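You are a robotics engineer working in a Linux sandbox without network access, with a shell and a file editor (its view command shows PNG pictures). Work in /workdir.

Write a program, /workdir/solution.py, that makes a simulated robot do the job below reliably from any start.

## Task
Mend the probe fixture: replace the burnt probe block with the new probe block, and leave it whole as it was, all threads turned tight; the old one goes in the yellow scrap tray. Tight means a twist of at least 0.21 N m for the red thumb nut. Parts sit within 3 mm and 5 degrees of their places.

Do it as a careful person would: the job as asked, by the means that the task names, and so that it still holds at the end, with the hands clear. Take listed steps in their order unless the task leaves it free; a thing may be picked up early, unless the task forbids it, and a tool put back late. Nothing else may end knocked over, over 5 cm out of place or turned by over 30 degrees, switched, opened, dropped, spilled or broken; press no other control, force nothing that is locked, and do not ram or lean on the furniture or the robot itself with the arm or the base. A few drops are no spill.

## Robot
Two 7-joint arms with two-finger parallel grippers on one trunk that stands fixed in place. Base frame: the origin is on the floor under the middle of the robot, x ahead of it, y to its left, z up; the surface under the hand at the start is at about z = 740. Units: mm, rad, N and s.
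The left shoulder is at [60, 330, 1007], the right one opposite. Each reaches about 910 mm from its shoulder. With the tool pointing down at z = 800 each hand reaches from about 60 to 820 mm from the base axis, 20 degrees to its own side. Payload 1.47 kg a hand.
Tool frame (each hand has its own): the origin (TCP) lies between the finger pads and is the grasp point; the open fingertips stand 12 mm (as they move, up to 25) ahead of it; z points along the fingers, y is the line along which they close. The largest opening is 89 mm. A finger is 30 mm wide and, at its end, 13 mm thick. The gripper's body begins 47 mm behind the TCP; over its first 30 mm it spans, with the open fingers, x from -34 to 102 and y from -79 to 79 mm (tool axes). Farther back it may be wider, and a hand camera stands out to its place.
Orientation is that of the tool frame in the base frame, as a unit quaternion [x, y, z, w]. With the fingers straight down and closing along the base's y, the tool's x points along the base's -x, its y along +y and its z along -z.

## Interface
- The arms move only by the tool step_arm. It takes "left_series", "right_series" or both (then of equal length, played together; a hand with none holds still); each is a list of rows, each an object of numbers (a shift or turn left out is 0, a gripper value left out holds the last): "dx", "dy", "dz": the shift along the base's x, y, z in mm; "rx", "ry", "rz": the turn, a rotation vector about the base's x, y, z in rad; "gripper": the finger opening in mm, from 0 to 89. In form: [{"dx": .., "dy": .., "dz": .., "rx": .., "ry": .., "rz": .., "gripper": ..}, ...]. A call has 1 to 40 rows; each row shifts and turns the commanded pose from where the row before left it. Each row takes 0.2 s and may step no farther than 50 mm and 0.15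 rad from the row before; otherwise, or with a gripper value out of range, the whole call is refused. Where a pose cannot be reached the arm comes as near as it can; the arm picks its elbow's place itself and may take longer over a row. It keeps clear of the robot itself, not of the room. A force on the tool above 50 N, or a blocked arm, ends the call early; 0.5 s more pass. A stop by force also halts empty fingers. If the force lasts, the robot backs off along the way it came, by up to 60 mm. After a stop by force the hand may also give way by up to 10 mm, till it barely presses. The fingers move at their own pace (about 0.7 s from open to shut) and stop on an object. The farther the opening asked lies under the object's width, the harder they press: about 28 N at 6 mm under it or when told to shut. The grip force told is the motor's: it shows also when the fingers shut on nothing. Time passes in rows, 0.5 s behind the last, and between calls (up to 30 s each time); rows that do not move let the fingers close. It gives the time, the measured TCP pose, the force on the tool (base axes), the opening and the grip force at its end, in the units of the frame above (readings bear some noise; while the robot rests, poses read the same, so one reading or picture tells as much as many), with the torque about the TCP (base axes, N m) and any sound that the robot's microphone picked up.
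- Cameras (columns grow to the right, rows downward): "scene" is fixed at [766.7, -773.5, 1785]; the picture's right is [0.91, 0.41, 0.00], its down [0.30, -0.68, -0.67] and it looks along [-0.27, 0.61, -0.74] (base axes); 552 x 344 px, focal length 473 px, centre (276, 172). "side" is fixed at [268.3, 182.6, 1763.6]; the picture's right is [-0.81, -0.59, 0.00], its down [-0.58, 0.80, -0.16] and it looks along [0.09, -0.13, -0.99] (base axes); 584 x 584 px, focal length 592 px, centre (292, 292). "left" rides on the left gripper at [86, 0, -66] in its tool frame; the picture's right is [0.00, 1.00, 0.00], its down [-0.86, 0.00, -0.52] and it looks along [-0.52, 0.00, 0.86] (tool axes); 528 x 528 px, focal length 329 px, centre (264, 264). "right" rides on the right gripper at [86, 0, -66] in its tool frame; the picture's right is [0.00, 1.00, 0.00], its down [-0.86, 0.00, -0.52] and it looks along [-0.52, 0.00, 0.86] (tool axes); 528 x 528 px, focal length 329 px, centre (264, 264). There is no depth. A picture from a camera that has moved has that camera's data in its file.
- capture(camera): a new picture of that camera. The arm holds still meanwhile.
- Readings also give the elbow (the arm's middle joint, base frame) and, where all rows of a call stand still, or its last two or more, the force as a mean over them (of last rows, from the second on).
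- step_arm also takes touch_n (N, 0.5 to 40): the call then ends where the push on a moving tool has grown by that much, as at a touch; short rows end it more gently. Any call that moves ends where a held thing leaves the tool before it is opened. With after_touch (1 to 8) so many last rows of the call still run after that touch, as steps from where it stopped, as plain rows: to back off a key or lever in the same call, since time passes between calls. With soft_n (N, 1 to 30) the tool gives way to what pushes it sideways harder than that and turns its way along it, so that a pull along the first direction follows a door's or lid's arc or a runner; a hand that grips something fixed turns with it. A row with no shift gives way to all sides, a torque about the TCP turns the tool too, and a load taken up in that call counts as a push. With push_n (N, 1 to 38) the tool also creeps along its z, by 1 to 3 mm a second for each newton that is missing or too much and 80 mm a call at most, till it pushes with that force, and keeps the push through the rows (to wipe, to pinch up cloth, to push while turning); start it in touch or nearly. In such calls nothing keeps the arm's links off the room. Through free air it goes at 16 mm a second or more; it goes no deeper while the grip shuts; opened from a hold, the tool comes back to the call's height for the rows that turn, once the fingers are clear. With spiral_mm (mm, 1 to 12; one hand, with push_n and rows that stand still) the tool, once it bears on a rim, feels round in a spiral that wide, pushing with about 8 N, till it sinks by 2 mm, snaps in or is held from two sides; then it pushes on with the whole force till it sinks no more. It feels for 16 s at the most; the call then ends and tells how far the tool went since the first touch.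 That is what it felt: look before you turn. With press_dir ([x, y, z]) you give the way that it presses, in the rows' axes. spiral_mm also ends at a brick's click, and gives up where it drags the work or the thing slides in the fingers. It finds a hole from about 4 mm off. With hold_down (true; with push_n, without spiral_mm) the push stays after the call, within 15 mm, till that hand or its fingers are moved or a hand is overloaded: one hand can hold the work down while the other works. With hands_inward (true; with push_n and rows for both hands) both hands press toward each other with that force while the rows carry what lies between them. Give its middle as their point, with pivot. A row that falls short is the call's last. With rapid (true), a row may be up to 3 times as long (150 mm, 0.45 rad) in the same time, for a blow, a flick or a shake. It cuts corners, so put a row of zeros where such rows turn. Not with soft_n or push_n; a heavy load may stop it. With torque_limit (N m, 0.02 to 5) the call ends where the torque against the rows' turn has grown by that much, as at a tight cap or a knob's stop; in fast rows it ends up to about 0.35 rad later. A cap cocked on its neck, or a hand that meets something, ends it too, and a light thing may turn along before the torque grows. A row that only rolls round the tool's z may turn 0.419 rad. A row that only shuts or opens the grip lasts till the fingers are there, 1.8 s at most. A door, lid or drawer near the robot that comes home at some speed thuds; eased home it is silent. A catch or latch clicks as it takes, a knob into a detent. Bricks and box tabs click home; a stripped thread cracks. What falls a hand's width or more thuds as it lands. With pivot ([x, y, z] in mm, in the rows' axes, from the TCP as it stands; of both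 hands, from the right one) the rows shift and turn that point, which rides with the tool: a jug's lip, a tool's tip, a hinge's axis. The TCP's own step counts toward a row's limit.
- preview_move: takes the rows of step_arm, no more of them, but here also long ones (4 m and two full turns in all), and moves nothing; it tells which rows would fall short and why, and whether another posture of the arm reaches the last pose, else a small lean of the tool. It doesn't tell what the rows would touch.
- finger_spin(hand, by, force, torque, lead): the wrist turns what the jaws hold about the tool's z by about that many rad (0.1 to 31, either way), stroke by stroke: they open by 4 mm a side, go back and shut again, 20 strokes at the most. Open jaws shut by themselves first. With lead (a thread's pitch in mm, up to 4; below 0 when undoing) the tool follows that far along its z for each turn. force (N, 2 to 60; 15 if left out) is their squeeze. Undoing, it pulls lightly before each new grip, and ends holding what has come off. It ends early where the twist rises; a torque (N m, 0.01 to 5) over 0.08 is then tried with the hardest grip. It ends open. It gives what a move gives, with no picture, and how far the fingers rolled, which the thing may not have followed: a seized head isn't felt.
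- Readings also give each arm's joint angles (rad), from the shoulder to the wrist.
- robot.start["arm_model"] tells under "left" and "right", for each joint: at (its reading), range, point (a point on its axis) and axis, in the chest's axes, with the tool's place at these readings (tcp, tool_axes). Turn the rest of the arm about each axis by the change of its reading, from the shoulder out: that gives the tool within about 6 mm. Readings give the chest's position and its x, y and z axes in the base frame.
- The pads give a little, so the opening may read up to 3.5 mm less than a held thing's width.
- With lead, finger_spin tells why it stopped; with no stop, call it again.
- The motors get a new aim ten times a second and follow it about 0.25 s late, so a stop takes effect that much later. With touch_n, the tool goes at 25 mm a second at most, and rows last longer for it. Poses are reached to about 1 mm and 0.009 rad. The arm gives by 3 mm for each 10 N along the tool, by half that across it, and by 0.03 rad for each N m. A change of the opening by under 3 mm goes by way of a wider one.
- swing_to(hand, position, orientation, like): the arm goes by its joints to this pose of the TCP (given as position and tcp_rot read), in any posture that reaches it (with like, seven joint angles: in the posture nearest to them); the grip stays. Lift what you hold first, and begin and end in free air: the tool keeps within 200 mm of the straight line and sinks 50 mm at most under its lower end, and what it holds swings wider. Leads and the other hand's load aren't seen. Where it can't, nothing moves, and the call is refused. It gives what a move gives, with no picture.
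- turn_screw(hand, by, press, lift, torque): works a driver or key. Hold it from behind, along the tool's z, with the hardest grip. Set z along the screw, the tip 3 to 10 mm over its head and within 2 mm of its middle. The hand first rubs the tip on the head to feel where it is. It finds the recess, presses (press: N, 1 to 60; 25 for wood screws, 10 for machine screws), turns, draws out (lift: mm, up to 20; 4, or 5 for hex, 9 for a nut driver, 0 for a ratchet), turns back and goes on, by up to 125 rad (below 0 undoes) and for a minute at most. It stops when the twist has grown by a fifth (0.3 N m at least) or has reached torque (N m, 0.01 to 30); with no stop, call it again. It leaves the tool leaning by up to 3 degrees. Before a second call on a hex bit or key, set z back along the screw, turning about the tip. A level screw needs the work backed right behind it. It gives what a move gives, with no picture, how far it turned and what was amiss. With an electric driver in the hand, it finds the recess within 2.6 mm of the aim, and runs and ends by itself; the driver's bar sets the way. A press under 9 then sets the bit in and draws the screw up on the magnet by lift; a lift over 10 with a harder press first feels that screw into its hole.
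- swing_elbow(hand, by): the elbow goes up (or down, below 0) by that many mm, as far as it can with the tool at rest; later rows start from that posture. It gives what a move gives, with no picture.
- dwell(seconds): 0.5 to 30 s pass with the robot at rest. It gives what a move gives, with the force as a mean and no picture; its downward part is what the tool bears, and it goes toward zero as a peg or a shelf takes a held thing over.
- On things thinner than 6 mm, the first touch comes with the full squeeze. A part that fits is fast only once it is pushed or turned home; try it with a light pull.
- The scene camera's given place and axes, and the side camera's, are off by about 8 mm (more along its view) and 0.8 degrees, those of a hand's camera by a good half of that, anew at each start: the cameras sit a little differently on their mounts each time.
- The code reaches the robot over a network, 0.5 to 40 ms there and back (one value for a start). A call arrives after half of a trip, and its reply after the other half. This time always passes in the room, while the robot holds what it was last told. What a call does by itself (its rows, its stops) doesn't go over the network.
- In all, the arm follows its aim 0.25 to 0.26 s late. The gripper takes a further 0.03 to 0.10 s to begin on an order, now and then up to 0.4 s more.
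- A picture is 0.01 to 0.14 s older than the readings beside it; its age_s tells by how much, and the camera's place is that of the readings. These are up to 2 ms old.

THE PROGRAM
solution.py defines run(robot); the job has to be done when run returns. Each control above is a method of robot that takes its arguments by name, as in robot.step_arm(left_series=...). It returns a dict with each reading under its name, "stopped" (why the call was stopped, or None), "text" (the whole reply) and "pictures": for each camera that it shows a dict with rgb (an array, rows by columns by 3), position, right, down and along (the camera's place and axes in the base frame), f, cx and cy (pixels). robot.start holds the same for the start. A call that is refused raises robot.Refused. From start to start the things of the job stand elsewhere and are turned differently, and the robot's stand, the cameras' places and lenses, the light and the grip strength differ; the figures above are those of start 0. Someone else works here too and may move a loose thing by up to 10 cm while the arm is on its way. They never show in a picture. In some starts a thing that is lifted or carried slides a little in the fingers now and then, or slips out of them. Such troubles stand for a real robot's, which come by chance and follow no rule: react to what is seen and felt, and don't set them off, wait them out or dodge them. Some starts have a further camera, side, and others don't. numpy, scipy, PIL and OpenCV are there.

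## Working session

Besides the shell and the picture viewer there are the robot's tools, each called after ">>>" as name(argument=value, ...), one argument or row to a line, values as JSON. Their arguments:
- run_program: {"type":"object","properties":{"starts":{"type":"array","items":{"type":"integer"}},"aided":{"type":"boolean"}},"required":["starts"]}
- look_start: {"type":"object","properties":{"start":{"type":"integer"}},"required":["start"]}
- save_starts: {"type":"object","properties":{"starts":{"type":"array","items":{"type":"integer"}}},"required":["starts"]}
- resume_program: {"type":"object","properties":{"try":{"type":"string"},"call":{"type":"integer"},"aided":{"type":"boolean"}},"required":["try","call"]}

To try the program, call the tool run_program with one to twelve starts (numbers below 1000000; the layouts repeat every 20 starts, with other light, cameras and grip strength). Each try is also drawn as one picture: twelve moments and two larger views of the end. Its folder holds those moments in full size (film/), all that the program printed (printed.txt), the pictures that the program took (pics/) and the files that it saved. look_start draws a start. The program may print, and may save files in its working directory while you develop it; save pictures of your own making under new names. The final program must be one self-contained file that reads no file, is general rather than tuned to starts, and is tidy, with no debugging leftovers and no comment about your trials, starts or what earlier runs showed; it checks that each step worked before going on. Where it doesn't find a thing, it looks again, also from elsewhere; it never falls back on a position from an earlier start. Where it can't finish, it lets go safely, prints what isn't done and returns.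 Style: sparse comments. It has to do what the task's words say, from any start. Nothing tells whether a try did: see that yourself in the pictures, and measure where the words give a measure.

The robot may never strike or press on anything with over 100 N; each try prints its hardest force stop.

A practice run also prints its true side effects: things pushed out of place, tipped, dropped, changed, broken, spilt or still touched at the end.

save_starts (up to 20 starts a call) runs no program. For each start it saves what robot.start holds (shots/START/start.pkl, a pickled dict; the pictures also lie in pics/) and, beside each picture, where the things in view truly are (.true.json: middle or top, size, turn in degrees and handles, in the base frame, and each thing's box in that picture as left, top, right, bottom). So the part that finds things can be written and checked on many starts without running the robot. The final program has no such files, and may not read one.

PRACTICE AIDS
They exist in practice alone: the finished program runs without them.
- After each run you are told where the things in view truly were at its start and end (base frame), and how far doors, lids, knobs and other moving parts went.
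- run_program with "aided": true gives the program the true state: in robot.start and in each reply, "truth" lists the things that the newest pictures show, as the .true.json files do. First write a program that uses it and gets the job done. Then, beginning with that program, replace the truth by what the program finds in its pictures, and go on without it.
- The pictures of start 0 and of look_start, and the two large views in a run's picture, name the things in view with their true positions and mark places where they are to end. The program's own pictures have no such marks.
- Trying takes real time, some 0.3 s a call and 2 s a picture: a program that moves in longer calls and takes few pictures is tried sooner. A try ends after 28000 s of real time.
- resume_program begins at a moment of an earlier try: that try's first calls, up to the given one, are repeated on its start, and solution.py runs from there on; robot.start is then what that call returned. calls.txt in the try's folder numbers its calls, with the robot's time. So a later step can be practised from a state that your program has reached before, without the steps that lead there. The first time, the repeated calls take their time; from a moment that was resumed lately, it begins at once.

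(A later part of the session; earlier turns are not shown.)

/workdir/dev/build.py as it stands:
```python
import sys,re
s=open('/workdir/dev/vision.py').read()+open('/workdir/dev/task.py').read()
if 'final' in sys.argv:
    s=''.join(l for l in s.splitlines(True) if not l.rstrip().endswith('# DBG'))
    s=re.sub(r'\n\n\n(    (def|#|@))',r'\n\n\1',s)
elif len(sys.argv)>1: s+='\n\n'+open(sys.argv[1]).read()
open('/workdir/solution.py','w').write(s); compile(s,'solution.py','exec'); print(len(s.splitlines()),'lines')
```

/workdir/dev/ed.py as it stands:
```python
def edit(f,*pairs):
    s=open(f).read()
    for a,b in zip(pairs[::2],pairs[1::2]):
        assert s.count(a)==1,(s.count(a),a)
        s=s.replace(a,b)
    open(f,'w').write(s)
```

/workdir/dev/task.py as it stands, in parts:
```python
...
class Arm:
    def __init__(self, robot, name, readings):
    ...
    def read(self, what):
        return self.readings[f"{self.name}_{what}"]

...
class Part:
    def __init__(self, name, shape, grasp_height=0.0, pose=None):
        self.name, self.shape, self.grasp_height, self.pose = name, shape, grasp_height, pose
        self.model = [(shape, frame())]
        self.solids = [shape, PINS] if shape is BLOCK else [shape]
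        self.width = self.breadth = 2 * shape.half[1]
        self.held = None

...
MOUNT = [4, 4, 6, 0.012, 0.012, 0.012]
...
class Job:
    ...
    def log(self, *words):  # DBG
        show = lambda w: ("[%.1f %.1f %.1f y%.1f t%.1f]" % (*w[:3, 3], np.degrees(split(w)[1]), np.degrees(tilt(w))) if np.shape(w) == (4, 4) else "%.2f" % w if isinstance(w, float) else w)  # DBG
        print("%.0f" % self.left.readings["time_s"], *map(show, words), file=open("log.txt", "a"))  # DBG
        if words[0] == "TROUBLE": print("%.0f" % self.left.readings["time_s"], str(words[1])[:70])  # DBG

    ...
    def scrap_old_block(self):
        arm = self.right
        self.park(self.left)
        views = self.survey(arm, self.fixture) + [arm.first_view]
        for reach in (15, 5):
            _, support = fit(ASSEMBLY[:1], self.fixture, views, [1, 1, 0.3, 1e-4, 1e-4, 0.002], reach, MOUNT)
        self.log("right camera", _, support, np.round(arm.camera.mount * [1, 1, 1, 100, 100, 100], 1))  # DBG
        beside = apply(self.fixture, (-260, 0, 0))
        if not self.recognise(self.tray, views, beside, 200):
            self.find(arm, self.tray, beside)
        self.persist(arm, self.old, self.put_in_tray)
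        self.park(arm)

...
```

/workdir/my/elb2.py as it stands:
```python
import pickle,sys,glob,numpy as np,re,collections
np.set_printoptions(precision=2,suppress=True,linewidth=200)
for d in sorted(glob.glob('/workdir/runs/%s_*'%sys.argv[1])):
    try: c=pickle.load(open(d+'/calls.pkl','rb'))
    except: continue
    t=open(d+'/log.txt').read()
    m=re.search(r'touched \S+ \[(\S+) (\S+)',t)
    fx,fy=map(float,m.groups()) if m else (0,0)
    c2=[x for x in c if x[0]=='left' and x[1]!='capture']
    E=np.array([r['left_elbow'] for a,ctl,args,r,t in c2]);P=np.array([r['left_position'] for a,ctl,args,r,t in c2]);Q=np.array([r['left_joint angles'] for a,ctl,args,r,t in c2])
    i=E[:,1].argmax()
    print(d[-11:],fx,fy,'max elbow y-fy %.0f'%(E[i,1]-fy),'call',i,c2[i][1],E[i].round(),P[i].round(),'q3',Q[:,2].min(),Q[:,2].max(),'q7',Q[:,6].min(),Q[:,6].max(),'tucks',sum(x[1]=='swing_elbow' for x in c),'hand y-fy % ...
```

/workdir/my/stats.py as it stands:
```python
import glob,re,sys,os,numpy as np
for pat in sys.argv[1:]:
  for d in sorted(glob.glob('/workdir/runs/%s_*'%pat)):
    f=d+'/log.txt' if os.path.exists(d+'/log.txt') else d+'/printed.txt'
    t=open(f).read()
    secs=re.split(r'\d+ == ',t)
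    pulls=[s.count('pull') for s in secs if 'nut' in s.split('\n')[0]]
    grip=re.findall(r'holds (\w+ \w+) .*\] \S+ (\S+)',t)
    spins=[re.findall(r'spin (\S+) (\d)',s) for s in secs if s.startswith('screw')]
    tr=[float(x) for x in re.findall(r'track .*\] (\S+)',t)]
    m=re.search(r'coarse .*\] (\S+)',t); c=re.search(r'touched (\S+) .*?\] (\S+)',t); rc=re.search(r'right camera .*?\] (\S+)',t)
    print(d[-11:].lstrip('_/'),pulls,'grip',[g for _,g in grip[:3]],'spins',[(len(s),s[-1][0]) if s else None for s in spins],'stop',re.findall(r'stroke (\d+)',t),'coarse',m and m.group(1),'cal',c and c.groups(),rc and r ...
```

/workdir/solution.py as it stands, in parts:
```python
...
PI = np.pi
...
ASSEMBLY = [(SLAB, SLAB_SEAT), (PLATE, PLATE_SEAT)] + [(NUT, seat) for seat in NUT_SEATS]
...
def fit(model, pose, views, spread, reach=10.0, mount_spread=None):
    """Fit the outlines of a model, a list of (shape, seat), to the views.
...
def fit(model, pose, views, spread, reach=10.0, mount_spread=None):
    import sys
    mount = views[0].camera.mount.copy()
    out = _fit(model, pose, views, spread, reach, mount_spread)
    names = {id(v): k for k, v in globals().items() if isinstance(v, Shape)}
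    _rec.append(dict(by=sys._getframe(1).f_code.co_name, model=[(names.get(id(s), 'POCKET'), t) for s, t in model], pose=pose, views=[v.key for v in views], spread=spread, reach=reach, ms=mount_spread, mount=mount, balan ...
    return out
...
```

```bash
cd /workdir && python3 my/stats.py 037; python3 my/elb2.py 037 2>&1 | tail -14; grep -v "candidate\|pull\|spin" runs/037_start186/log.txt | sed -n 20,140p | cut -c1-170
```

```text
37_start180 [9, 9, 1, 1] grip ['26.80', '27.30', '27.40'] spins [(3, '0.30'), (3, '0.30')] stop ['8', '8'] coarse 0.40 cal ('-4.15', '0.94') 0.95 mintrack [0.72, 0.78] spiral 0
37_start181 [9, 9, 1, 1] grip ['27.40', '24.10', '27.40'] spins [(2, '0.33'), (3, '0.30')] stop ['8', '8'] coarse 0.65 cal ('-5.99', '0.92') 0.93 mintrack [0.77, 0.81] spiral 0
37_start182 [9, 9, 1, 1] grip ['18.90', '19.60', '22.00'] spins [(2, '0.33'), (2, '0.33')] stop ['8', '8'] coarse 0.73 cal ('1.19', '0.90') 0.94 mintrack [0.69, 0.7] spiral 0
37_start183 [9, 9, 1, 1] grip ['21.90', '26.90', '28.00'] spins [(2, '0.33'), (4, '0.28')] stop ['8', '8'] coarse 0.62 cal ('-2.22', '0.94') 0.94 mintrack [0.64, 0.84] spiral 0
37_start184 [9, 9, 1, 1] grip ['16.40', '15.70', '21.90'] spins [(2, '0.33'), (2, '0.33')] stop ['8', '8'] coarse 0.47 cal ('0.35', '0.91') 0.96 mintrack [0.76, 0.85] spiral 0
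37_start185 [9, 9, 1, 1] grip ['27.50', '24.10', '27.40'] spins [(2, '0.33'), (2, '0.33')] stop ['8', '8'] coarse 0.45 cal ('-7.46', '0.95') 0.96 mintrack [0.73, 0.76] spiral 0
37_start186 [9, 9, 1, 1] grip ['22.20', '21.70', '28.00'] spins [(2, '0.33'), (2, '0.33')] stop ['8', '8'] coarse 0.57 cal ('-10.52', '0.93') 0.94 mintrack [0.7, 0.76] spiral 0
37_start187 [9, 9, 1, 1] grip ['26.60', '27.00', '22.60'] spins [(3, '0.30'), (2, '0.33')] stop ['8', '8'] coarse 0.72 cal ('-0.28', '0.94') 0.96 mintrack [0.68, 0.7] spiral 1
37_start188 [9, 9, 1, 1] grip ['27.70', '27.50', '27.40'] spins [(3, '0.30'), (3, '0.30')] stop ['8', '8'] coarse 0.92 cal ('-3.24', '0.93') 0.96 mintrack [0.82, 0.82] spiral 0
37_start189 [9, 9, 1, 1] grip ['23.70', '24.60', '24.90'] spins [(6, '0.26'), (3, '0.30')] stop ['8', '8'] coarse 0.43 cal ('3.72', '0.93') 0.95 mintrack [0.72, 0.86] spiral 1
37_start190 [9, 9, 1, 1] grip ['22.50', '22.40', '22.70'] spins [(3, '0.30'), (2, '0.33')] stop ['8', '8'] coarse 0.69 cal ('2.74', '0.93') 0.95 mintrack [0.76, 0.77] spiral 0
37_start191 [9, 9, 1, 1] grip ['19.90', '19.30', '19.30'] spins [(2, '0.33'), (3, '0.30')] stop ['8', '8'] coarse 0.60 cal ('-6.36', '0.92') 0.94 mintrack [0.73, 0.81] spiral 0
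37_start180 447.6 20.1 max elbow y-fy 342 call 189 dwell [ 200.  362. 1268.] [507. 440. 764.] q3 -0.396 0.545 q7 -2.269 2.243 tucks 0 hand y-fy 423
37_start181 548.0 20.1 max elbow y-fy 324 call 183 step_arm [ 195.  344. 1272.] [506. 361. 763.] q3 -0.773 0.728 q7 -2.265 2.185 tucks 0 hand y-fy 350
37_start182 547.4 20.1 max elbow y-fy 319 call 189 step_arm [ 273.  339. 1214.] [647. 340. 780.] q3 -0.775 0.731 q7 -2.264 2.199 tucks 0 hand y-fy 351
37_start183 396.9 19.2 max elbow y-fy 400 call 180 swing_to [  27.  419. 1288.] [344. 193. 885.] q3 -0.593 0.52 q7 -2.276 2.339 tucks 0 hand y-fy 350
37_start184 547.6 20.1 max elbow y-fy 316 call 188 step_arm [ 185.  336. 1279.] [507. 340. 780.] q3 -0.754 0.749 q7 -2.269 2.201 tucks 0 hand y-fy 350
37_start185 396.7 -80.4 max elbow y-fy 412 call 154 swing_to [  68.  332. 1304.] [ 490.  269. 1040.] q3 -0.735 0.763 q7 -2.274 2.613 tucks 0 hand y-fy 350
37_start186 447.3 19.5 max elbow y-fy 314 call 17 swing_to [  68.  334. 1305.] [ 477.  210. 1045.] q3 -0.426 0.56 q7 -2.269 2.246 tucks 0 hand y-fy 351
37_start187 396.4 -79.1 max elbow y-fy 421 call 181 swing_to [  45.  342. 1305.] [416. 264. 885.] q3 -0.724 0.749 q7 -2.269 2.616 tucks 0 hand y-fy 350
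37_start188 447.3 21.0 max elbow y-fy 330 call 185 step_arm [ 220.  351. 1259.] [546. 341. 764.] q3 -0.374 0.478 q7 -2.265 2.232 tucks 0 hand y-fy 350
37_start189 497.7 -29.6 max elbow y-fy 363 call 152 swing_to [  63.  333. 1306.] [ 490.  321. 1039.] q3 -0.752 0.75 q7 -2.25 2.258 tucks 0 hand y-fy 350
37_start190 397.4 20.1 max elbow y-fy 325 call 155 step_arm [  37.  346. 1300.] [415. 400. 886.] q3 -0.291 0.503 q7 -2.278 2.407 tucks 0 hand y-fy 382
37_start191 496.5 70.0 max elbow y-fy 276 call 164 step_arm [ 238.  346. 1244.] [613. 310. 816.] q3 -0.681 0.829 q7 -2.272 2.213 tucks 0 hand y-fy 350
257 spot [467.0 279.4 739.9 y-179.9 t0.0] 323.04
257   grasp guard plate [0.0 0.0 24.0 y0.0 t0.0] 0.65 -0.89
264   track guard plate [447.1 19.4 812.0 y90.0 t0.1] 0.99
269   track guard plate [447.2 19.4 812.2 y90.0 t0.1] 0.99
271   holds guard plate [-1.3 0.0 -24.8 y0.0 t0.1] 56.00 28.00
271 spot [467.0 279.4 739.9 y-179.9 t0.0] 339.29
278 TROUBLE stopped in row 6 (left hand): the held thing left the tool; the commanded pose is now the measured one
295 found guard plate [465.9 230.3 740.2 y150.3 t0.0]
295 spot [467.0 279.4 739.9 y-179.9 t0.0] 323.04
295   grasp guard plate [0.0 0.0 24.0 y0.0 t0.0] 0.08 -0.28
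306   track guard plate [466.2 230.4 739.3 y150.4 t0.1] 1.00
311   track guard plate [465.8 230.6 739.5 y150.5 t0.2] 1.00
313   holds guard plate [1.8 0.0 -24.8 y0.0 t0.2] 56.20 27.50
313 spot [467.0 279.4 739.9 y-179.9 t0.0] 324.28
319   in hand [2.2 0.4 -24.8 y0.2 t0.1] 1.00 56.20 27.60
323   gap -0.26 [ 1.4 -0.7] [-0.8, -0.5, 0.2]
328   track guard plate [468.2 278.7 739.1 y179.9 t0.4] 1.00
328 == put the burnt block in the scrap tray elbows 1295.80 1283.70
346 right camera [446.9 19.6 790.0 y89.9 t0.0] 0.94 [ 0.3 -1.7 -6.3 -0.1  0.1  0.4]
346 found scrap tray [446.5 -260.1 739.8 y89.8 t0.3]
346   grasp burnt block [0.0 0.0 35.5 y180.0 t0.0] 0.45 -0.84
356   track burnt block [446.8 19.8 790.7 y89.9 t0.4] 0.97
362   track burnt block [446.3 19.9 790.5 y89.2 t0.6] 0.76
364   holds burnt block [-1.1 0.0 -37.5 y-180.0 t0.6] 44.10 27.80
375   in hand [-1.1 0.8 -37.7 y179.9 t0.6] 0.23 44.10 27.80
375   slid? [-1.1 -0.1 -42.5 y179.9 t1.2] 0.99
375   track scrap tray [447.3 -258.5 741.9 y89.9 t0.3] 0.83
379   gap 0.93 [-0.3 -1.3] [0.3, -0.6, 0.2]
384   track burnt block [445.7 -263.5 743.0 y89.6 t1.7] 0.95
386 == fit the new block elbows 1305.90 1278.30
386   grasp new block [0.0 0.0 35.5 y180.0 t0.0] 3.02 -0.12
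392   track new block [596.2 -7.4 739.6 y-38.8 t0.1] 0.99
399   track new block [596.5 -7.4 740.2 y-38.8 t0.3] 0.93
400   holds new block [-0.9 0.0 -35.1 y-180.0 t0.1] 43.90 25.00
407 TROUBLE stopped in row 7 (left hand): the held thing left the tool; the commanded pose is now the measured one
422 found new block [595.6 125.0 739.7 y47.0 t0.0]
422   grasp new block [0.0 0.0 35.5 y0.0 t0.0] 1.02 -1.96
430   track new block [595.9 125.6 740.0 y47.0 t0.1] 0.98
436   track new block [595.8 125.4 740.0 y47.0 t0.2] 0.95
438   holds new block [0.5 0.0 -35.5 y0.0 t0.4] 43.80 27.60
446 TROUBLE stopped in row 10 (left hand): the held thing left the tool; the commanded pose is now the measured one
461 found new block [505.0 193.8 739.9 y88.2 t0.0]
461   grasp new block [0.0 0.0 35.5 y0.0 t0.0] 0.59 -1.31
470   track new block [504.8 194.0 740.0 y88.2 t0.2] 1.00
476   track new block [504.7 193.8 740.1 y88.1 t0.5] 0.96
478   holds new block [1.3 0.0 -36.7 y0.0 t0.2] 44.20 27.30
482 TROUBLE stopped in row 9 (left hand): the held thing left the tool; the commanded pose is now the measured one
497 found new block [503.1 194.9 739.7 y81.9 t0.1]
497   grasp new block [0.0 0.0 35.5 y0.0 t0.0] 0.61 -1.42
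507   track new block [503.1 195.0 740.3 y81.9 t0.3] 0.98
513   track new block [503.1 195.0 740.1 y82.0 t0.4] 0.97
515   holds new block [-0.5 0.0 -35.4 y0.0 t0.1] 43.90 27.50
526   in hand [-1.1 -0.0 -36.1 y0.1 t0.1] 0.22 43.90 27.70
526   slid? [-0.7 -0.3 -39.7 y-0.1 t0.2] 0.95
532   gap 0.57 [-0.1  0.1] [0.2, -0.1, 0.3]
532   gap 0.57 [-0.1  0.1] [0.2, -0.1, 0.3]
532   gap 0.57 [-0.1  0.1] [0.2, -0.1, 0.3]
535   track new block [447.1 19.3 790.4 y89.9 t0.7] 0.98
535 == refit the guard plate elbows 1283.90 1278.30
535   grasp guard plate [0.0 0.0 24.0 y0.0 t0.0] 0.35 0.12
542   track guard plate [468.7 278.8 739.3 y179.9 t0.3] 1.00
548   track guard plate [468.4 278.7 739.7 y179.9 t0.2] 0.96
549   holds guard plate [0.3 0.0 -22.7 y0.0 t0.1] 55.90 22.90
558   in hand [-0.5 1.2 -23.0 y-0.0 t0.1] 0.56 55.90 23.10
558   slid? [-0.6 -0.0 -26.7 y-0.0 t0.0] 1.00
564   gap 0.02 [ 0.4 -1. ] [0.0, 0.1, 1.6]
564   gap 0.02 [ 0.4 -1. ] [0.0, 0.1, 1.6]
564   gap 0.02 [ 0.4 -1. ] [0.0, 0.1, 1.6]
568   track guard plate [448.0 18.6 812.2 y90.0 t0.3] 0.99
568 == screw the first nut tight elbows 1284.70 1278.30
568   grasp thumb nut [0.0 0.0 30.0 y90.0 t0.0] 0.25 0.49
573   track thumb nut [499.1 92.3 789.7 y88.7 t0.0] 1.00
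578   track thumb nut [498.6 92.1 789.7 y89.2 t0.0] 0.70
579   holds thumb nut [-0.9 0.0 -30.2 y-90.0 t0.1] 27.30 21.50
584   in hand [-0.9 0.6 -30.3 y-90.0 t0.1] 0.83 27.30 21.50
589   gap -0.49 [-0.5 -0.2] [-1.2, -1.0, -1.0]
589   gap -0.49 [-0.5 -0.2] [-1.2, -1.0, -1.0]
589   gap -0.49 [-0.5 -0.2] [-1.2, -1.0, -1.0]
593   track thumb nut [447.0 91.2 827.8 y89.7 t0.2] 1.00
666   torque stop at stroke 8 0.80
701   track thumb nut [447.2 91.5 822.0 y90.0 t0.0] 1.00
701 == screw the second nut tight elbows 1297.20 1278.30
701   grasp thumb nut [0.0 0.0 30.0 y90.0 t0.0] 0.59 0.71
708   track thumb nut [500.1 -52.6 789.8 y87.5 t0.0] 1.00
712   track thumb nut [499.7 -52.8 789.7 y87.1 t0.0] 0.99
714   holds thumb nut [1.0 0.0 -28.4 y-90.0 t0.4] 27.70 22.30
718   in hand [1.1 0.4 -28.5 y-90.0 t0.4] 0.94 27.70 22.50
724   gap 4.67 [1. 0.] [-0.6, 0.0, -0.6]
727   gap -0.54 [-0.7  0.4] [-2.4, 1.0, 6.7]
727   gap -0.54 [-0.7  0.4] [-2.4, 1.0, 6.7]
731   track thumb nut [447.3 -52.8 828.3 y89.5 t0.1] 1.00
806   torque stop at stroke 8 0.80
841   track thumb nut [447.3 -52.7 822.4 y90.1 t0.0] 1.00
```

```bash
cd /workdir && grep -v "candidate\|pull\|spin" runs/037_start187/log.txt | sed -n '/refit/,/screw the first/p' | cut -c1-220
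```

```text
392 == refit the guard plate elbows 1270.60 1281.70
392   grasp guard plate [0.0 0.0 24.0 y0.0 t0.0] 0.42 -1.39
403   track guard plate [415.7 263.3 740.3 y90.0 t0.1] 1.00
409   track guard plate [415.7 263.3 740.5 y90.0 t0.2] 1.00
411   holds guard plate [0.6 0.0 -24.1 y0.0 t0.2] 56.20 27.10
422   in hand [0.1 0.5 -24.7 y0.1 t0.2] 1.00 56.20 27.70
428   gap 4.51 [-0.3 -1.3] [0.9, -0.3, 0.6]
432   gap 4.41 [ 0.1 -1.2] [-0.4, 0.3, 6.9]
439   spiral ['stopped in row 2 (left hand): it sank and bears again, or is held from two sides; the commanded pose is now the measured one']
439   gap 4.11 [-0.9  0. ] [0.3, 0.2, 0.7]
439 TROUBLE the guard plate did not go down into its place
444   in hand [0.3 1.0 -24.9 y0.0 t0.1] 0.55 56.20 27.80
444   slid? [0.3 -0.0 -28.5 y-0.0 t0.2] 1.01
452   gap 0.11 [ 0.3 -1. ] [0.5, -1.8, -0.1]
452   gap 0.11 [ 0.3 -1. ] [0.5, -1.8, -0.1]
452   gap 0.11 [ 0.3 -1. ] [0.5, -1.8, -0.1]
456   track guard plate [396.4 -79.9 812.6 y89.9 t0.3] 0.99
456 == screw the first nut tight elbows 1275.60 1281.70
```

```bash
cd /workdir && python3 dev/build.py final && awk 'length>120' solution.py; grep -n "DBG\|self.log\|open(" solution.py; python3 -m pyflakes solution.py 2>&1 | head; sed -n '/^# The job/,/# The nuts/p' solution.py
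```

```text
1079 lines
436:    def open(self):
python3.13: No module named pyflakes
# The job

class Part:
    def __init__(self, name, shape, grasp_height=0.0, pose=None):
        self.name, self.shape, self.grasp_height, self.pose = name, shape, grasp_height, pose
        self.model = [(shape, frame())]
        self.solids = [shape, PINS] if shape is BLOCK else [shape]
        self.width = self.breadth = 2 * shape.half[1]
        self.held = None

    @property
    def open(self):
        return opening_for(self.width)

    @property
    def shut(self):
        return self.width - 8

    def off(self, goal):
        """Distance and angle from a pose; the turn of a round part does not count."""
        error = inv(goal) @ self.pose
        return norm(error[:3, 3]), max(tilt(error), 0 if self.shape.round else abs(split(error)[1]))


LEVEL = [6, 6, 0.4, 0.004, 0.004, 0.15]
ANYHOW = [8, 8, 8, 0.3, 0.3, 0.3]
UNMOVED = [0.3, 0.3, 0.3, 0.004, 0.004, 0.004]
SLID = [4, 0.3, 3, 0.004, 0.15, 0.004]
MOUNT = [4, 4, 6, 0.012, 0.012, 0.012]
TRIES = 8
REACH = 690
STROKE = 2.2
PITCH = 1.0
RISE = PITCH * STROKE / PI
THREAD = 6.4
TIGHT = (0.38, 0.33, 0.3, 0.28, 0.27, 0.26, 0.25, 0.25, 0.24, 0.24)


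def fingertips(opening):
    return np.interp(opening, (0, 20, 44, 56, 70, 89), (24.4, 25.2, 23.8, 22.0, 18.6, 12.2))


def opening_for(width):
    return width + (16 if width > 30 else 11)


def hand_points(opening):
    tip, side = -fingertips(opening), opening / 2
    finger = [(x, side + y, tip + z) for x in (-15, -7, 0, 7, 15) for y, z in ((1, 0), (7, 0), (13, 0), (22, 25))]
    body = [(x, y, 47) for x, y in ((34, 0), (34, 45), (20, 79), (-20, 79), (-34, 45), (-70, 20), (-104, 20))]
    return np.vstack([np.array(finger + body), np.array(finger + body) * [1, -1, 1]])


class Job:
    def __init__(self, robot):
        readings = dict(robot.start)
        self.left, self.right = Arm(robot, "left", readings), Arm(robot, "right", readings)
        self.table, self.fixture = 740.0, None
        self.nuts = [Part("thumb nut", NUT, 30.0) for _ in NUT_SEATS]
        self.plate = Part("guard plate", PLATE, 24.0)
        self.old, self.new = Part("burnt block", BLOCK, 35.5), Part("new block", BLOCK, 35.5)
        self.tray = Part("scrap tray", TRAY)
        self.parts = self.nuts + [self.plate, self.old, self.new]
        self.obstacles = []
        self.overviews = [self.left.first_view]

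    def steps(self):
        left, persist = self.left, self.persist
        return [("find the fixture", self.find_fixture),
                ("find the new block", lambda: self.find(left, self.new, apply(self.fixture, (190, -30, 0)))),
                ("take off the first nut", lambda: persist(left, self.nuts[0], self.take_nut_off)),
                ("take off the second nut", lambda: persist(left, self.nuts[1], self.take_nut_off)),
                ("take off the guard plate", lambda: persist(left, self.plate, self.lay_aside)),
                ("put the burnt block in the scrap tray", self.scrap_old_block),
                ("fit the new block", lambda: persist(left, self.new, self.bring, self.fixture, 8)),
                ("refit the guard plate", lambda: persist(left, self.plate, self.bring, self.fixture @ PLATE_SEAT, 22)),
                ("screw the first nut tight", lambda: persist(left, self.nuts[0], self.put_nut_on)),
                ("screw the second nut tight", lambda: persist(left, self.nuts[1], self.put_nut_on))]

    def persist(self, arm, part, action, *arguments):
        """Do something with a part, and look for the part anew whenever it gets away."""
        for attempt in range(TRIES):
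            try:
                if attempt:
                    self.recover(arm, part)
                return action(arm, part, *arguments)
            except Trouble:
                if attempt == TRIES - 1:
                    raise

    def recover(self, arm, part):
        arm.call("dwell", seconds=0.5)
        if self.still_holds(arm):
            arm.move(raised(arm.aim, 4), step=2)
        else:
            arm.move(max(part.open, arm.read("opening")))
            arm.move(raised(arm.aim, 30), step=10)
            self.find(arm, part)

    # What is known of the bench

    def ground(self, points, skip=None, margin=0.0):
        """The height of the highest known thing under each point."""
        solids = [(shape, self.fixture @ seat) for shape, seat in FIXED] + self.obstacles
        solids += [(shape, part.pose) for part in self.parts if part is not skip and part.pose is not None
                   for shape in part.solids]
        if self.tray.pose is not None:
            solids += [(shape, self.tray.pose @ seat) for shape, seat in TRAY_WALLS]
        height = np.full(points.shape[:-1], self.table)
        for shape, pose in solids:
            top = apply(pose, shape.vertices)[:, 2].max()
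            height = np.where(shape.covers(pose, points, margin), np.maximum(height, top), height)
        return height

    def seen_free(self, points):
        """Points in front of bare table in one of the overviews."""
        free = np.zeros(points.shape[:-1], bool)
        for view in self.overviews:
            pixels = view.project(points)
            free |= view.shows(pixels) & (pick(view.bare_table(), pixels) > 0)
        return free

    def hand_cost(self, arm, hand, part, width=None):
        points = apply(hand, hand_points(opening_for(width or part.width)))
        clash, near = (max(0.0, (self.ground(points, part, margin) + 1 - points[:, 2]).max()) for margin in (1.5, 6))
        high = (points[:, 2] > hand[2, 3] + 30) & (self.ground(points, part) == self.table)
        unknown = (high & ~self.seen_free(points)).sum() if arm is self.left else 0
        wrist, far = abs(arm.wrist_for(hand)), max(0.0, norm(hand[:2, 3] - arm.shoulder) - REACH)
        outward = max(0.0, hand[0, 2], -arm.side * hand[1, 2])
        return (5 * clash + min(near, 4) + 0.15 * unknown + far + 10 * outward ** 2
                + 0.2 * wrist + 3 * max(0.0, wrist - 2.2) + 100 * max(0.0, wrist - 2.65))

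    # Finding things

    def travel(self, arm, pose, opening=None):
        """Move the hand over everything on the bench."""
        up, over = (raised(end, max(0.0, self.table + 145 - end[2, 3])) for end in (arm.aim, pose))
        arm.move(up, *([] if opening is None else [opening]))
        arm.swing(over)
        if over[2, 3] > pose[2, 3]:
            arm.move(pose)

    def park(self, arm):
        middle = -100 if self.fixture is None else self.fixture[1, 3]
        place = (330, min(middle - 400, -460)) if arm is self.right else (490, middle + 350)
        self.travel(arm, arm.upright((*place, self.table + 300), -1.8))

    def look_around(self, arm, place):
        other = (self.left if arm is self.right else self.right).pose[1, 3]
        y = min(place[1], other - 310) if arm is self.right else np.clip(place[1], other + 310, other + 780)
        offset = np.array([place[0], y]) - arm.shoulder
        position = np.r_[arm.shoulder + offset * np.clip(norm(offset), 420, 590) / norm(offset), self.table + 305]
        wrists = np.array([-2.1, 0.0, 2.1]) * (1 if arm.wrist_for(arm.aim) < 0 else -1)
        views = []
        for wrist in wrists:
            self.travel(arm, arm.upright(position, wrist), None if arm.load or views else 89)
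            views.append(arm.look())
            if arm.load:
                views[-1].hide(arm.load.solids, arm.pose @ arm.load.held)
        if arm is self.left and not arm.load:
            self.overviews = self.overviews[:4] + views
        return views

    def find_fixture(self):
        arm = self.left
        self.park(self.right)
        views = [arm.first_view, self.right.first_view]
        for place in ((450, 0), (520, 200), (420, -150), None):
            guesses = search(ASSEMBLY, views, grid((500, 0, self.table + FIXTURE_HEIGHT), 400, 8), 2)
            fits = [fit(ASSEMBLY, guess, views, [10, 10, 15, 0.001, 0.001, 0.1], 15) for guess in guesses]
            pose, support = best(fits)
            if support > 0.33 and self.calibrate(pose):
                return
            if place:
                views = self.look_around(arm, place)
        raise Trouble("the fixture was not seen")

    def survey(self, arm, pose):
        views = []
        for wrist, (x, y) in ((-2.2, (0, 55)), (-0.9, (-40, -50)), (0.6, (10, -55)), (2.1, (-40, 50))):
            self.travel(arm, arm.upright(pose[:3, 3] + [0, 0, 150], wrist) @ frame((x, -arm.side * y, 0)))
            views.append(arm.look())
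        return views

    def calibrate(self, pose):
        """Measure the fixture and the left camera's mount together, from all sides and by a touch."""
        arm = self.left
        self.table = pose[2, 3] - FIXTURE_HEIGHT
        views = self.survey(arm, pose)
        arm.camera.mount = np.zeros(6)
        for reach in (15, 6):
            pose, support = fit(ASSEMBLY, pose, views, [10, 10, 10, 1e-4, 1e-4, 0.1], reach, MOUNT)
        pose = toward_red(pose, RED_MARK, views)
        if pose is None or support < 0.6:
            return False
        head = apply(pose @ NUT_SEATS[0], (0, 0, NUT.height + fingertips(0)))
        above = arm.upright(head + [0, 0, 22], STROKE)
        self.travel(arm, above, 0)
        if not arm.move(raised(above, -44), step=2, touch_n=3):
            return False
        shift = arm.pose[2, 3] - head[2]
        arm.move(raised(arm.aim, 15), 89)
        pose = raised(pose, shift)
        self.table = pose[2, 3] - FIXTURE_HEIGHT
        for turn in (PI, 0):
            arm.move(pose @ frame((0, 0, 90), turn))
            views.append(arm.look())
        for reach in (8, 3):
            pose, support = fit(ASSEMBLY, pose, [*views, arm.first_view], [5, 5, 0.01, 1e-4, 1e-4, 0.05], reach, MOUNT)
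        self.fixture = self.old.pose = pose
        self.plate.pose = pose @ PLATE_SEAT
        for nut, seat in zip(self.nuts, NUT_SEATS):
            nut.pose = pose @ seat
        return support > 0.6

    def oriented(self, part, pose, views):
        """Of the poses with the same outline, the one that agrees with the red end or the last known turn."""
        if part.shape is BLOCK:
            red = toward_red(pose, RED_STRIPE, views)
            return pose if red is None and part is self.old else red
        if part.shape.round:
            position, _, lean = split(pose)
            return frame(position, split(self.fixture)[1], lean)
        if part is self.plate:
            # A plate that has rolled off the block onto its edge has its top turned away from the block.
            away = pose[:2, 3] - self.fixture[:2, 3]
            if pose[2, 2] * norm(away) + 0.3 * pose[:2, 2] @ away < 0:
                pose = pose @ frame((0, 0, PLATE.height), lean=(PI, 0, 0))
        if part.pose is not None and pose[:2, 0] @ part.pose[:2, 0] < 0:
            return pose @ frame(yaw=PI)
        return pose

    def find(self, arm, part, place=None):
        place = part.pose[:3, 3] if place is None else place
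        for shift in ((0, 0), (-90, 110), (90, 110), (-90, -110), (90, -110), (0, 260)):
            centre = np.r_[place[:2] + shift, 0]
            if self.recognise(part, self.look_around(arm, centre), centre, 300):
                return
        raise Trouble(f"the {part.name} was not found")

    def recognise(self, part, views, centre, radius):
        spots = grid(centre, radius, 5 if part.shape.round else 7)
        spots[:, 2] = self.table if part is self.tray else self.ground(spots, part)
        others = [other.pose[:3, 3] for other in self.parts
                  if other is not part and other.shape is part.shape and other.pose is not None]
        guesses = search(part.model, views, spots, 5) + [self.fixture] * (part.shape is BLOCK)
        if part is self.plate:
            guesses += [guess @ EDGE_SEAT for guess in search(ON_EDGE, views, spots, 2)]
        results = []
        for guess in guesses:
            if guess is self.fixture:
                pose, support = fit(IN_POCKET, guess, views, UNMOVED, 1.5)
            else:
                pose, support = fit(part.model, guess, views, np.add(LEVEL, [4, 4, 2, 0, 0, 0.1]), 12)
            if support < 0.8 and part is not self.tray:
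                pose, support = best([(pose, support), fit(part.model, guess, views, ANYHOW, 14)])
            lowest = apply(pose, part.shape.vertices)[:, 2].min()
            stands = self.table - 6 < lowest < self.ground(apply(pose, part.shape.base), part, 5).max() + 6
            top = apply(pose, part.shape.ring(-4, part.shape.height))
            coloured = sum(view.votes(part.shape.colour, top).sum() for view in views) > 0
            apart = all(norm(pose[:3, 3] - other) > 20 for other in others)
            if support > 0.62 and stands and coloured and apart:
                results.append((self.oriented(part, pose, views), support))
        results = [(pose, support) for pose, support in results if pose is not None]
        if results:
            part.pose = best(results)[0]
        return bool(results)

    def match(self, part, pose, view, spread, reach):
        models = [part.model]
        if part.shape is BLOCK:
            models = [IN_POCKET if part.off(self.fixture)[0] < 4 else part.model, IN_SHADE]
        return best(fit(model, pose, [view], spread, reach) for model in models)

    def track(self, part, view, spread=LEVEL):
        """Update the pose of a part that lies near where it is thought to be."""
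        pose, support = self.match(part, part.pose, view, UNMOVED, 1.5)
        if support < 0.75:
            moved, better = self.match(part, part.pose, view, spread, 8)
            pose = moved if better > support + 0.1 else pose
        pose, support = self.match(part, pose, view, spread, 1.5)
        if support > 0.45:
            part.pose = pose
        return support > 0.45

    # Handling things

    def best_grasp(self, arm, part, goal):
        """The hand's pose in the part's frame, and the width gripped, that leave most room here and at the goal."""
        turns, shifts = ([0, PI], [0, 12, -12, 24, -24])
        if part.shape.round:
            turns, shifts = np.arange(12) * PI / 6, [0, 5, -5, 10, -10]
        holds = [(frame((0, 0, part.grasp_height)), part.breadth)]
        if part is self.plate:
            holds += [(frame((0, side * (part.breadth - RIM) / 2, 27)), RIM) for side in (-1, 1)]
            holds += [(frame((0, side * 40, 5), lean=(-side * PI / 2, 0, 0)), PLATE.height) for side in (-1, 1)]
        options = []
        for turn, shift, (hold, width), lift in product(turns, shifts, holds, (0, 3)):
            pinch = width < part.breadth
            grasp = hold @ frame(yaw=turn) @ frame((shift, 0, lift))
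            cost = self.hand_cost(arm, part.pose @ grasp, part, width) + lift + abs(shift) * (2 if pinch else 1 / 6)
            if not part.shape.round:
                cost += self.hand_cost(arm, raised(goal @ grasp, 150 * pinch), part, width)
            options.append((cost + 10 * pinch + 100 * (tilt(part.pose @ grasp) > 1), grasp, width))
        cost, grasp, width = min(options, key=lambda option: option[0])
        if cost > 50:
            raise Trouble(f"the {part.name} lies where it cannot be gripped")
        return grasp, width

    def draw_near(self, arm, part):
        """With the hand leaning out, hook a part that lies too far off and slide it closer."""
        offset = part.pose[:2, 3] - arm.shoulder
        out = offset / norm(offset)
        beyond = ((apply(part.pose, part.shape.vertices)[:, :2] - arm.shoulder) @ out).max() + 22
        position = np.r_[arm.shoulder + beyond * out, part.pose[2, 3] + 33]
        hook = frame(position, arm.yaw_for(position, 0), (0.6 * out[1], -0.6 * out[0], 0))
        self.travel(arm, raised(hook, 50), 10)
        if not arm.move(hook, step=4, touch_n=5):
            arm.move(frame((*out * (REACH - 50 - norm(offset)), 0)) @ hook, step=4, touch_n=8)
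        arm.move(frame((*out * 6, 10)) @ arm.aim, step=4)

    def take(self, arm, part, goal):
        if norm(part.pose[:2, 3] - arm.shoulder) > REACH:
            self.draw_near(arm, part)
            raise Trouble(f"the {part.name} was out of reach")
        grasp, part.width = self.best_grasp(arm, part, goal)
        hand = part.pose @ grasp
        self.travel(arm, hand @ frame((0, 0, 55)), part.open)
        if not self.track(part, arm.look()) or norm((part.pose @ grasp - hand)[:3, 3]) > 15:
            raise Trouble(f"the {part.name} was not where it had been")
        hand = part.pose @ grasp
        arm.settle(hand @ frame((0, 0, part.solids[-1].height + 30 - part.grasp_height)))
        if arm.move(hand, step=4, touch_n=6):
            arm.move(arm.aim @ frame((0, 0, 1.5)))
        seen = self.track(part, arm.look())
        if not seen or (np.abs(inv(arm.aim) @ part.pose @ grasp)[:3, 3] > (6, 4, 3.5)).any():
            arm.move(arm.aim @ frame((0, 0, 40)), step=15)
            raise Trouble(f"the fingers did not get round the {part.name}")
        self.close_on(arm, part)
        self.note_hold(arm, part, grasp)
        if part.shape.round and abs(part.held[0, 3]) > 3:
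            # Gripped off centre because something is close: draw it out from under that before lifting.
            arm.move(arm.aim @ frame((-part.held[0, 3], 0, 0)), step=3)

    def close_on(self, arm, part):
        arm.move(part.shut, rest=1)
        if abs(arm.read("opening") - part.width + 1) > 3.5:
            raise Trouble(f"the fingers did not close on the {part.name}")

    def note_hold(self, arm, part, grasp):
        shift, _, lean = split(inv(arm.pose) @ part.pose @ grasp)
        part.held, arm.load = frame(shift * [1, 0, 1], 0, lean * [0, 1, 0]) @ inv(grasp), part
        part.pose = arm.pose @ part.held

    def still_holds(self, arm):
        """Keep the load's pose up to date; a load that is gone is dropped from the books."""
        part = arm.load
        if part:
            part.pose = arm.pose @ part.held
            if arm.read("opening") < part.width - 5.5:
                arm.load = None
        return arm.load is not None

    def check_hold(self, arm, part):
        if not self.still_holds(arm):
            raise Trouble(f"the {part.name} slipped")

    def measure_hold(self, arm, part):
        view = arm.look()
        pose, support = self.match(part, arm.pose @ part.held, view, UNMOVED, 1.5)
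        for change in ([0, 0, 0, 0, 0, 0], [0, 0, -4, 0, 0.2, 0], [0, 0, -4, 0, -0.2, 0]):
            if support < 0.75:
                slid, better = self.match(part, nudged(arm.pose @ part.held, change), view, SLID, 8)
                if better > support + 0.1:
                    pose, support = slid, better
        if support > 0.4:
            part.held = inv(arm.pose) @ pose
        view.hide(part.solids, arm.pose @ part.held)
        return view

    def route(self, arm, part, goal):
        """Poses that lead a part on or off the fixture lengthwise, on the side away from the loose nuts."""
        leaves, arrives = (SLAB.covers(self.fixture, pose[:3, 3]) for pose in (part.pose, goal))
        if part.shape.round or leaves == arrives:
            return []
        inner, outer = (inv(self.fixture) @ pose for pose in ((part.pose, goal) if leaves else (goal, part.pose)))
        end = np.sign(apply(inv(self.fixture), (*arm.shoulder, 0))[0])
        points = [(inner[0, 3], 52), (175 * end, 52)] + [(175 * end, outer[1, 3])] * int(outer[0, 3] * end < 175)
        if part is self.plate:
            points = [(35 * end, 12), (55 * end, 0)] * int(norm(inner[:2, 3]) < 10 and part.width == part.breadth)
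        poses = [self.fixture @ frame((x, y, 0), PI * np.round(split(inner)[1] / PI)) for x, y in points]
        return poses if leaves else poses[::-1]

    def carry(self, arm, part, goal, height):
        """Lift the load and take it to this height over its goal, just clear of what lies between."""
        path = [arm.state]
        for pose in self.route(arm, part, goal) + [goal]:
            start, end = path[-1], arm.unwound(raised(self.hand_for(arm, part, pose), height))
            way = end - start
            stride = 40 if norm(way[:2]) < 40 else 11
            count = int(max(norm(way[:2]) / stride, abs(way[3]) / 0.12, norm(way[4:]) / 0.1)) + 1
            path += [start + way * i / count for i in range(1, count + 1)]
        path, index = np.array(path), np.arange(len(path))
        for state in path:
            points = apply(arm.wound(state), np.vstack([apply(part.held, part.shape.base), hand_points(part.width)]))
            state[2] += (np.maximum(self.ground(points, part, 8), self.table + 30) + 9 - points[:, 2]).max()
        path[[0, -1], 2] = np.maximum(path[[0, -1], 2], (arm.state[2], end[2]))
        path[:, 2] = (path[:, 2] - 10 * np.abs(index - index[:, None])).max(1)
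        if arm.move(arm.wound(path[0]), step=5, touch_n=15):
            raise Trouble(f"the {part.name} is stuck")
        for first in range(1, len(path), 12):
            self.check_hold(arm, part)
            if first > 1 and abs(arm.read("joint angles")[2]) > 0.7:
                arm.move(raised(arm.aim, 25))
                arm.swing(arm.aim)
            arm.move(*map(arm.wound, path[first:first + 12]), step=45)
        self.check_hold(arm, part)

    def hand_for(self, arm, part, goal):
        if not part.shape.round:
            return goal @ inv(part.held)
        hands = [goal @ frame(yaw=turn) @ inv(part.held) for turn in np.arange(12) * PI / 6]
        return min(hands, key=lambda hand: self.hand_cost(arm, hand, part)
                   + 0.5 * abs(arm.wrist_for(hand) - arm.wrist_for(arm.aim)))

    def put(self, arm, part, goal, entry):
        """Lower the load to its goal and let go. entry: how far it must slide into or onto something."""
        self.carry(arm, part, goal, entry + 9)
        view = self.measure_hold(arm, part)
        if part is self.old:
            self.check_tray(arm, view)
        hand = self.hand_for(arm, part, goal)
        if arm.aim[2, 3] > hand[2, 3] + entry + 20 and arm.move(raised(hand, entry + 8), step=4, touch_n=6):
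            raise Trouble(f"something is in the way of the {part.name}")
        if entry:
            arm.settle(raised(hand, entry + 4), step=8)
        else:
            arm.move(raised(hand, 4), step=8)
        arm.move(raised(arm.aim, -entry - 9), step=1.5, touch_n=4)

        def gap():
            self.check_hold(arm, part)
            return part.pose[2, 3] - goal[2, 3]

        if entry and gap() > 3:
            arm.move(rest=16, push_n=7, soft_n=1.5)
        if entry and gap() > 3:
            arm.move(rest=2, push_n=8, spiral_mm=3.5)
        if gap() > (3 if entry else 9):
            raise Trouble(f"the {part.name} did not go down into its place")
        self.let_go(arm, part.open)
        part.pose = goal

    def let_go(self, arm, opening):
        arm.load = None
        arm.move(opening)
        arm.move(arm.aim @ frame((0, 0, 22)), step=8)
        arm.move(raised(arm.aim, 30))

    def bring(self, arm, part, goal, entry=0):
        if not arm.load:
            self.take(arm, part, goal)
        if entry and part.width < part.breadth:
            self.lay_aside(arm, part)
            raise Trouble(f"the {part.name} needed a better grip")
        self.put(arm, part, goal, entry)
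        seen = self.track(part, arm.look(), [3, 3, 1.5, 0.02, 0.02, 0.05])
        distance, angle = part.off(goal)
        if not seen or distance > (3 if entry else 8) or angle > (0.07 if entry else 0.2):
            raise Trouble(f"the {part.name} is not in its place")
        part.pose = frame((*part.pose[:2, 3], goal[2, 3]), split(part.pose)[1])

    def lay_aside(self, arm, part):
        if not arm.load:
            self.take(arm, part, self.free_spot(arm, part))
        spot = self.free_spot(arm, part)
        try:
            (self.bring if part.width > PLATE.height else self.tip_over)(arm, part, spot)
        except Trouble:
            if self.still_holds(arm):
                self.obstacles.append((PINS, spot))
            raise

    def tip_over(self, arm, part, spot):
        """Stand a plate that is held on edge at a slant, so that it sinks flat as the fingers draw back."""
        side = np.sign(inv(part.held)[1, 3])
        lower_edge = frame((0, -side * part.breadth / 2, 0))
        self.put(arm, part, spot @ lower_edge @ frame(lean=(side * 1.1, 0, 0)) @ inv(lower_edge), 0)
        self.find(arm, part)

    def free_spot(self, arm, part):
        """Bare table near the fixture, well away from the edge and from other things."""
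        spots = grid(apply(self.fixture, (280, 0, -FIXTURE_HEIGHT)), 140, 20)
        reach = norm(spots[:, :2] - arm.shoulder, axis=1)
        spots = spots[(reach > 360) & (reach < 620)]
        options = []
        for turn in (0, PI / 2, -PI / 2, PI):
            pose = frame(yaw=split(self.fixture)[1] + turn)
            cost = norm(spots - self.fixture[:3, 3], axis=1) + 30 * abs(turn)
            for margin, weight in ((-10, 5000), (25, 5000), (45, 2000), (70, 500), (100, 250)):
                points = spots[:, None] + apply(pose, part.shape.ring(margin, 0, 48))
                cost += weight * (~self.seen_free(points) | (self.ground(points, part, 5) > self.table)).mean(1)
            pose = frame(spots[cost.argmin()]) @ pose
            strain = self.hand_cost(arm, raised(pose @ inv(part.held), 150), part) if arm.load else 0
            options.append((cost.min() + 50 * strain, pose))
        _, pose = min(options, key=lambda option: option[0])
        return pose

    # The nuts
```

```bash
cd /workdir && python3 - <<'E'
import sys; sys.path.insert(0,'dev')
from ed import edit
edit('dev/task.py',
"""    def __init__(self, name, shape, grasp_height=0.0, pose=None):
        self.name, self.shape, self.grasp_height, self.pose = name, shape, grasp_height, pose
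""","""    def __init__(self, name, shape, grasp_height=0.0):
        self.name, self.shape, self.grasp_height = name, shape, grasp_height
""",
"""        self.held = None

    @property
    def open""","""        self.pose = self.held = None

    @property
    def open""",
"turns, shifts = ([0, PI], [0, 12, -12, 24, -24])","turns, shifts = [0, PI], [0, 12, -12, 24, -24]",
"""        _, pose = min(options, key=lambda option: option[0])
        self.log("spot", pose, float(_))  # DBG
        return pose
""","""        self.log("spot", *min(options, key=lambda option: option[0]))  # DBG
        return min(options, key=lambda option: option[0])[1]
""",
"""            _, support = fit(ASSEMBLY[:1], self.fixture, views, [1, 1, 0.3, 1e-4, 1e-4, 0.002], reach, MOUNT)
        self.log("right camera", _, support, np.round(arm.camera.mount * [1, 1, 1, 100, 100, 100], 1))  # DBG
""","""            _, support = fit(ASSEMBLY[:1], self.fixture, views, [1, 1, 0.3, 1e-4, 1e-4, 0.002], reach, MOUNT)
        self.log("right camera", _, support, np.round(arm.camera.mount * [1, 1, 1, 100, 100, 100], 1))  # DBG
        if support < 0.4:
            arm.camera.mount = np.zeros(6)
""",
"""LEVEL = [6, 6, 0.4""","""# How far a fitted pose may stray from its guess: three shifts, three turns.
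LEVEL = [6, 6, 0.4""",
"""MOUNT = [4, 4, 6, 0.012, 0.012, 0.012]
TRIES = 8
REACH = 690
STROKE = 2.2
PITCH = 1.0
RISE = PITCH * STROKE / PI
THREAD = 6.4
TIGHT = (0.38, 0.33, 0.3, 0.28, 0.27, 0.26, 0.25, 0.25, 0.24, 0.24)
""","""MOUNT = [4, 4, 6, 0.012, 0.012, 0.012]

TRIES = 8
REACH = 690
STROKE = 2.2  # the wrist turns a nut between minus and plus this angle
PITCH = 1.0
RISE = PITCH * STROKE / PI
THREAD = 6.4  # a nut's height over the plate where its thread takes
TIGHT = (0.38, 0.33, 0.3, 0.28, 0.27, 0.26, 0.25, 0.25, 0.24, 0.24)  # N m
""")
E
python3 dev/build.py final && awk 'length>120' solution.py; sed -n '/^# Moving/,/^# The job/p' solution.py | head -120 >/dev/null; sed -n '/# The nuts/,$p' solution.py; python3 - <<'E'
import ast,re
s=open('/workdir/solution.py').read()
t=ast.parse(s)
names=[n.name for n in ast.walk(t) if isinstance(n,(ast.FunctionDef,ast.ClassDef))]+[x.id for n in t.body if isinstance(n,(ast.Assign,)) for tg in n.targets for x in ast.walk(tg) if isinstance(x,ast.Name)]
print([n for n in set(names) if len(re.findall(r'\b'+n+r'\b',s))<2])
E
```

```text
1082 lines
    # The nuts

    def seat_of(self, nut):
        return self.fixture @ NUT_SEATS[self.nuts.index(nut)]

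    def on_stud(self, arm, nut):
        return not arm.load and nut.off(self.seat_of(nut))[0] < THREAD + 3

    def nut_hand(self, arm, nut, height, wrist):
        return arm.upright(apply(self.seat_of(nut), (0, 0, nut.grasp_height + height)), wrist)

    def reach_round(self, arm, nut, wrist):
        """Lower the open fingers round a nut on its stud; gives its height over the plate."""
        height = np.clip(nut.pose[2, 3] - self.seat_of(nut)[2, 3], 0, THREAD)
        self.travel(arm, self.nut_hand(arm, nut, height + 22, wrist), nut.open)
        arm.settle(self.nut_hand(arm, nut, height + 19, wrist))
        if arm.move(self.nut_hand(arm, nut, height, wrist), step=4, touch_n=6):
            raise Trouble("the fingers did not get round a nut")
        return height

    def regrip(self, arm, nut, height, wrist):
        arm.move(nut.open, *(self.nut_hand(arm, nut, height, turn) for turn in (arm.wrist_for(arm.aim), wrist)))

    def pulls_free(self, arm):
        height = arm.pose[2, 3]
        arm.move(raised(arm.aim, 3.5), rest=2)
        return arm.read("ft_force")[2] > -3 and arm.pose[2, 3] > height + 1.5

    def hold_nut(self, arm, nut):
        nut.pose = raised(arm.pose, -nut.grasp_height)
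        self.note_hold(arm, nut, frame((0, 0, nut.grasp_height)))
        self.measure_hold(arm, nut)

    def take_nut_off(self, arm, nut):
        if self.on_stud(arm, nut):
            self.unscrew(arm, nut)
        self.bring(arm, nut, self.seat_of(nut) @ frame((0, -52, -32)))

    def unscrew(self, arm, nut):
        height = self.reach_round(arm, nut, -STROKE)
        for _ in range(20):
            self.close_on(arm, nut)
            arm.move(self.nut_hand(arm, nut, height, STROKE))
            if self.pulls_free(arm):
                return self.hold_nut(arm, nut)
            height = min(height + RISE, THREAD)
            self.regrip(arm, nut, height, -STROKE)
        raise Trouble("a nut would not come off")

    def put_nut_on(self, arm, nut):
        seat = self.seat_of(nut)
        if not self.on_stud(arm, nut):
            self.bring(arm, nut, raised(seat, THREAD), 6)
        self.screw_down(arm, nut)
        self.tighten(arm, nut)
        arm.move(raised(arm.aim, 25), step=8)
        self.travel(arm, self.nut_hand(arm, nut, 40, -0.8), 60)
        nut.pose = seat
        if not self.track(nut, arm.look(), [0.3, 0.3, 4, 0.004, 0.004, 0.01]) or nut.off(seat)[0] > 1.6:
            raise Trouble("a nut is not down on the plate")

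    def screw_down(self, arm, nut):
        height = self.reach_round(arm, nut, STROKE)
        for _ in range(4):
            self.close_on(arm, nut)
            arm.move(self.nut_hand(arm, nut, height, -STROKE), push_n=5)
            if not self.pulls_free(arm):
                break
            arm.move(raised(arm.aim, -3.5))
            self.regrip(arm, nut, height, STROKE)
        else:
            self.close_on(arm, nut)
            self.hold_nut(arm, nut)
            raise Trouble("a nut would not take the thread")
        arm.move(raised(arm.aim, -3.5))
        for _ in range(14):
            height = max(height - RISE, 0.0)
            self.regrip(arm, nut, height, STROKE)
            self.close_on(arm, nut)
            if arm.move(self.nut_hand(arm, nut, height, -STROKE), torque_limit=0.12):
                return

    def tighten(self, arm, nut):
        """Turn until the twist has twice reached what was asked, asking less where the fingers slip."""
        reached = 0
        for torque in TIGHT:
            self.regrip(arm, nut, 0.8, 1.0)
            reply = arm.call("finger_spin", hand=arm.name, by=2.0, force=25, lead=PITCH, torque=torque)
            arm.sync()
            reached += "rose to the torque" in reply["text"]
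            if reached == 2:
                return arm.move(nut.open)
        raise Trouble("a nut would not turn tight")

    # The burnt block

    def scrap_old_block(self):
        arm = self.right
        self.park(self.left)
        views = self.survey(arm, self.fixture) + [arm.first_view]
        for reach in (15, 5):
            _, support = fit(ASSEMBLY[:1], self.fixture, views, [1, 1, 0.3, 1e-4, 1e-4, 0.002], reach, MOUNT)
        if support < 0.4:
            arm.camera.mount = np.zeros(6)
        beside = apply(self.fixture, (-260, 0, 0))
        if not self.recognise(self.tray, views, beside, 200):
            self.find(arm, self.tray, beside)
        self.persist(arm, self.old, self.put_in_tray)
        self.park(arm)

    def check_tray(self, arm, view):
        known = self.tray.pose
        if not self.track(self.tray, view):
            self.find(arm, self.tray)
        if self.tray.off(known)[0] > 10:
            raise Trouble("the tray has moved")

    def put_in_tray(self, arm, part):
        corners = apply(inv(self.tray.pose) @ part.pose, part.shape.vertices)
        if not arm.load and (np.abs(corners[:, :2]) < TRAY.half).all() and tilt(part.pose) < 0.15:
            return
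        pose = frame((*self.tray.pose[:2, 3], self.table + 4), split(self.tray.pose)[1])
        self.bring(arm, part, pose if pose[:2, 0] @ part.pose[:2, 0] > 0 else pose @ frame(yaw=PI))

    def withdraw(self, arm):
        """Set down whatever the fingers still hold and take the hand out of the way."""
        if arm.read("gripper_force") > 5 and arm.read("opening") > PLATE.height - 4:
            arm.move(raised(arm.aim, self.table + 20 - arm.aim[2, 3]), step=2, touch_n=4)
            self.let_go(arm, min(arm.read("opening") + 14, 89))
        self.park(arm)


def run(robot):
    job = Job(robot)
    steps = job.steps()
    for done, (name, step) in enumerate(steps):
        try:
            step()
        except (Trouble, robot.Refused) as trouble:
            print(f"Could not {name}: {trouble}.")
            print("Not done: " + "; ".join(name for name, _ in steps[done:]) + ".")
            break
    else:
        print("The new block is fitted, both nuts are tight and the burnt block is in the scrap tray.")
    for arm in (job.right, job.left):
        try:
            job.withdraw(arm)
        except (Trouble, robot.Refused) as trouble:
            print(f"The {arm.name} hand could not withdraw: {trouble}.")
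['run']
```

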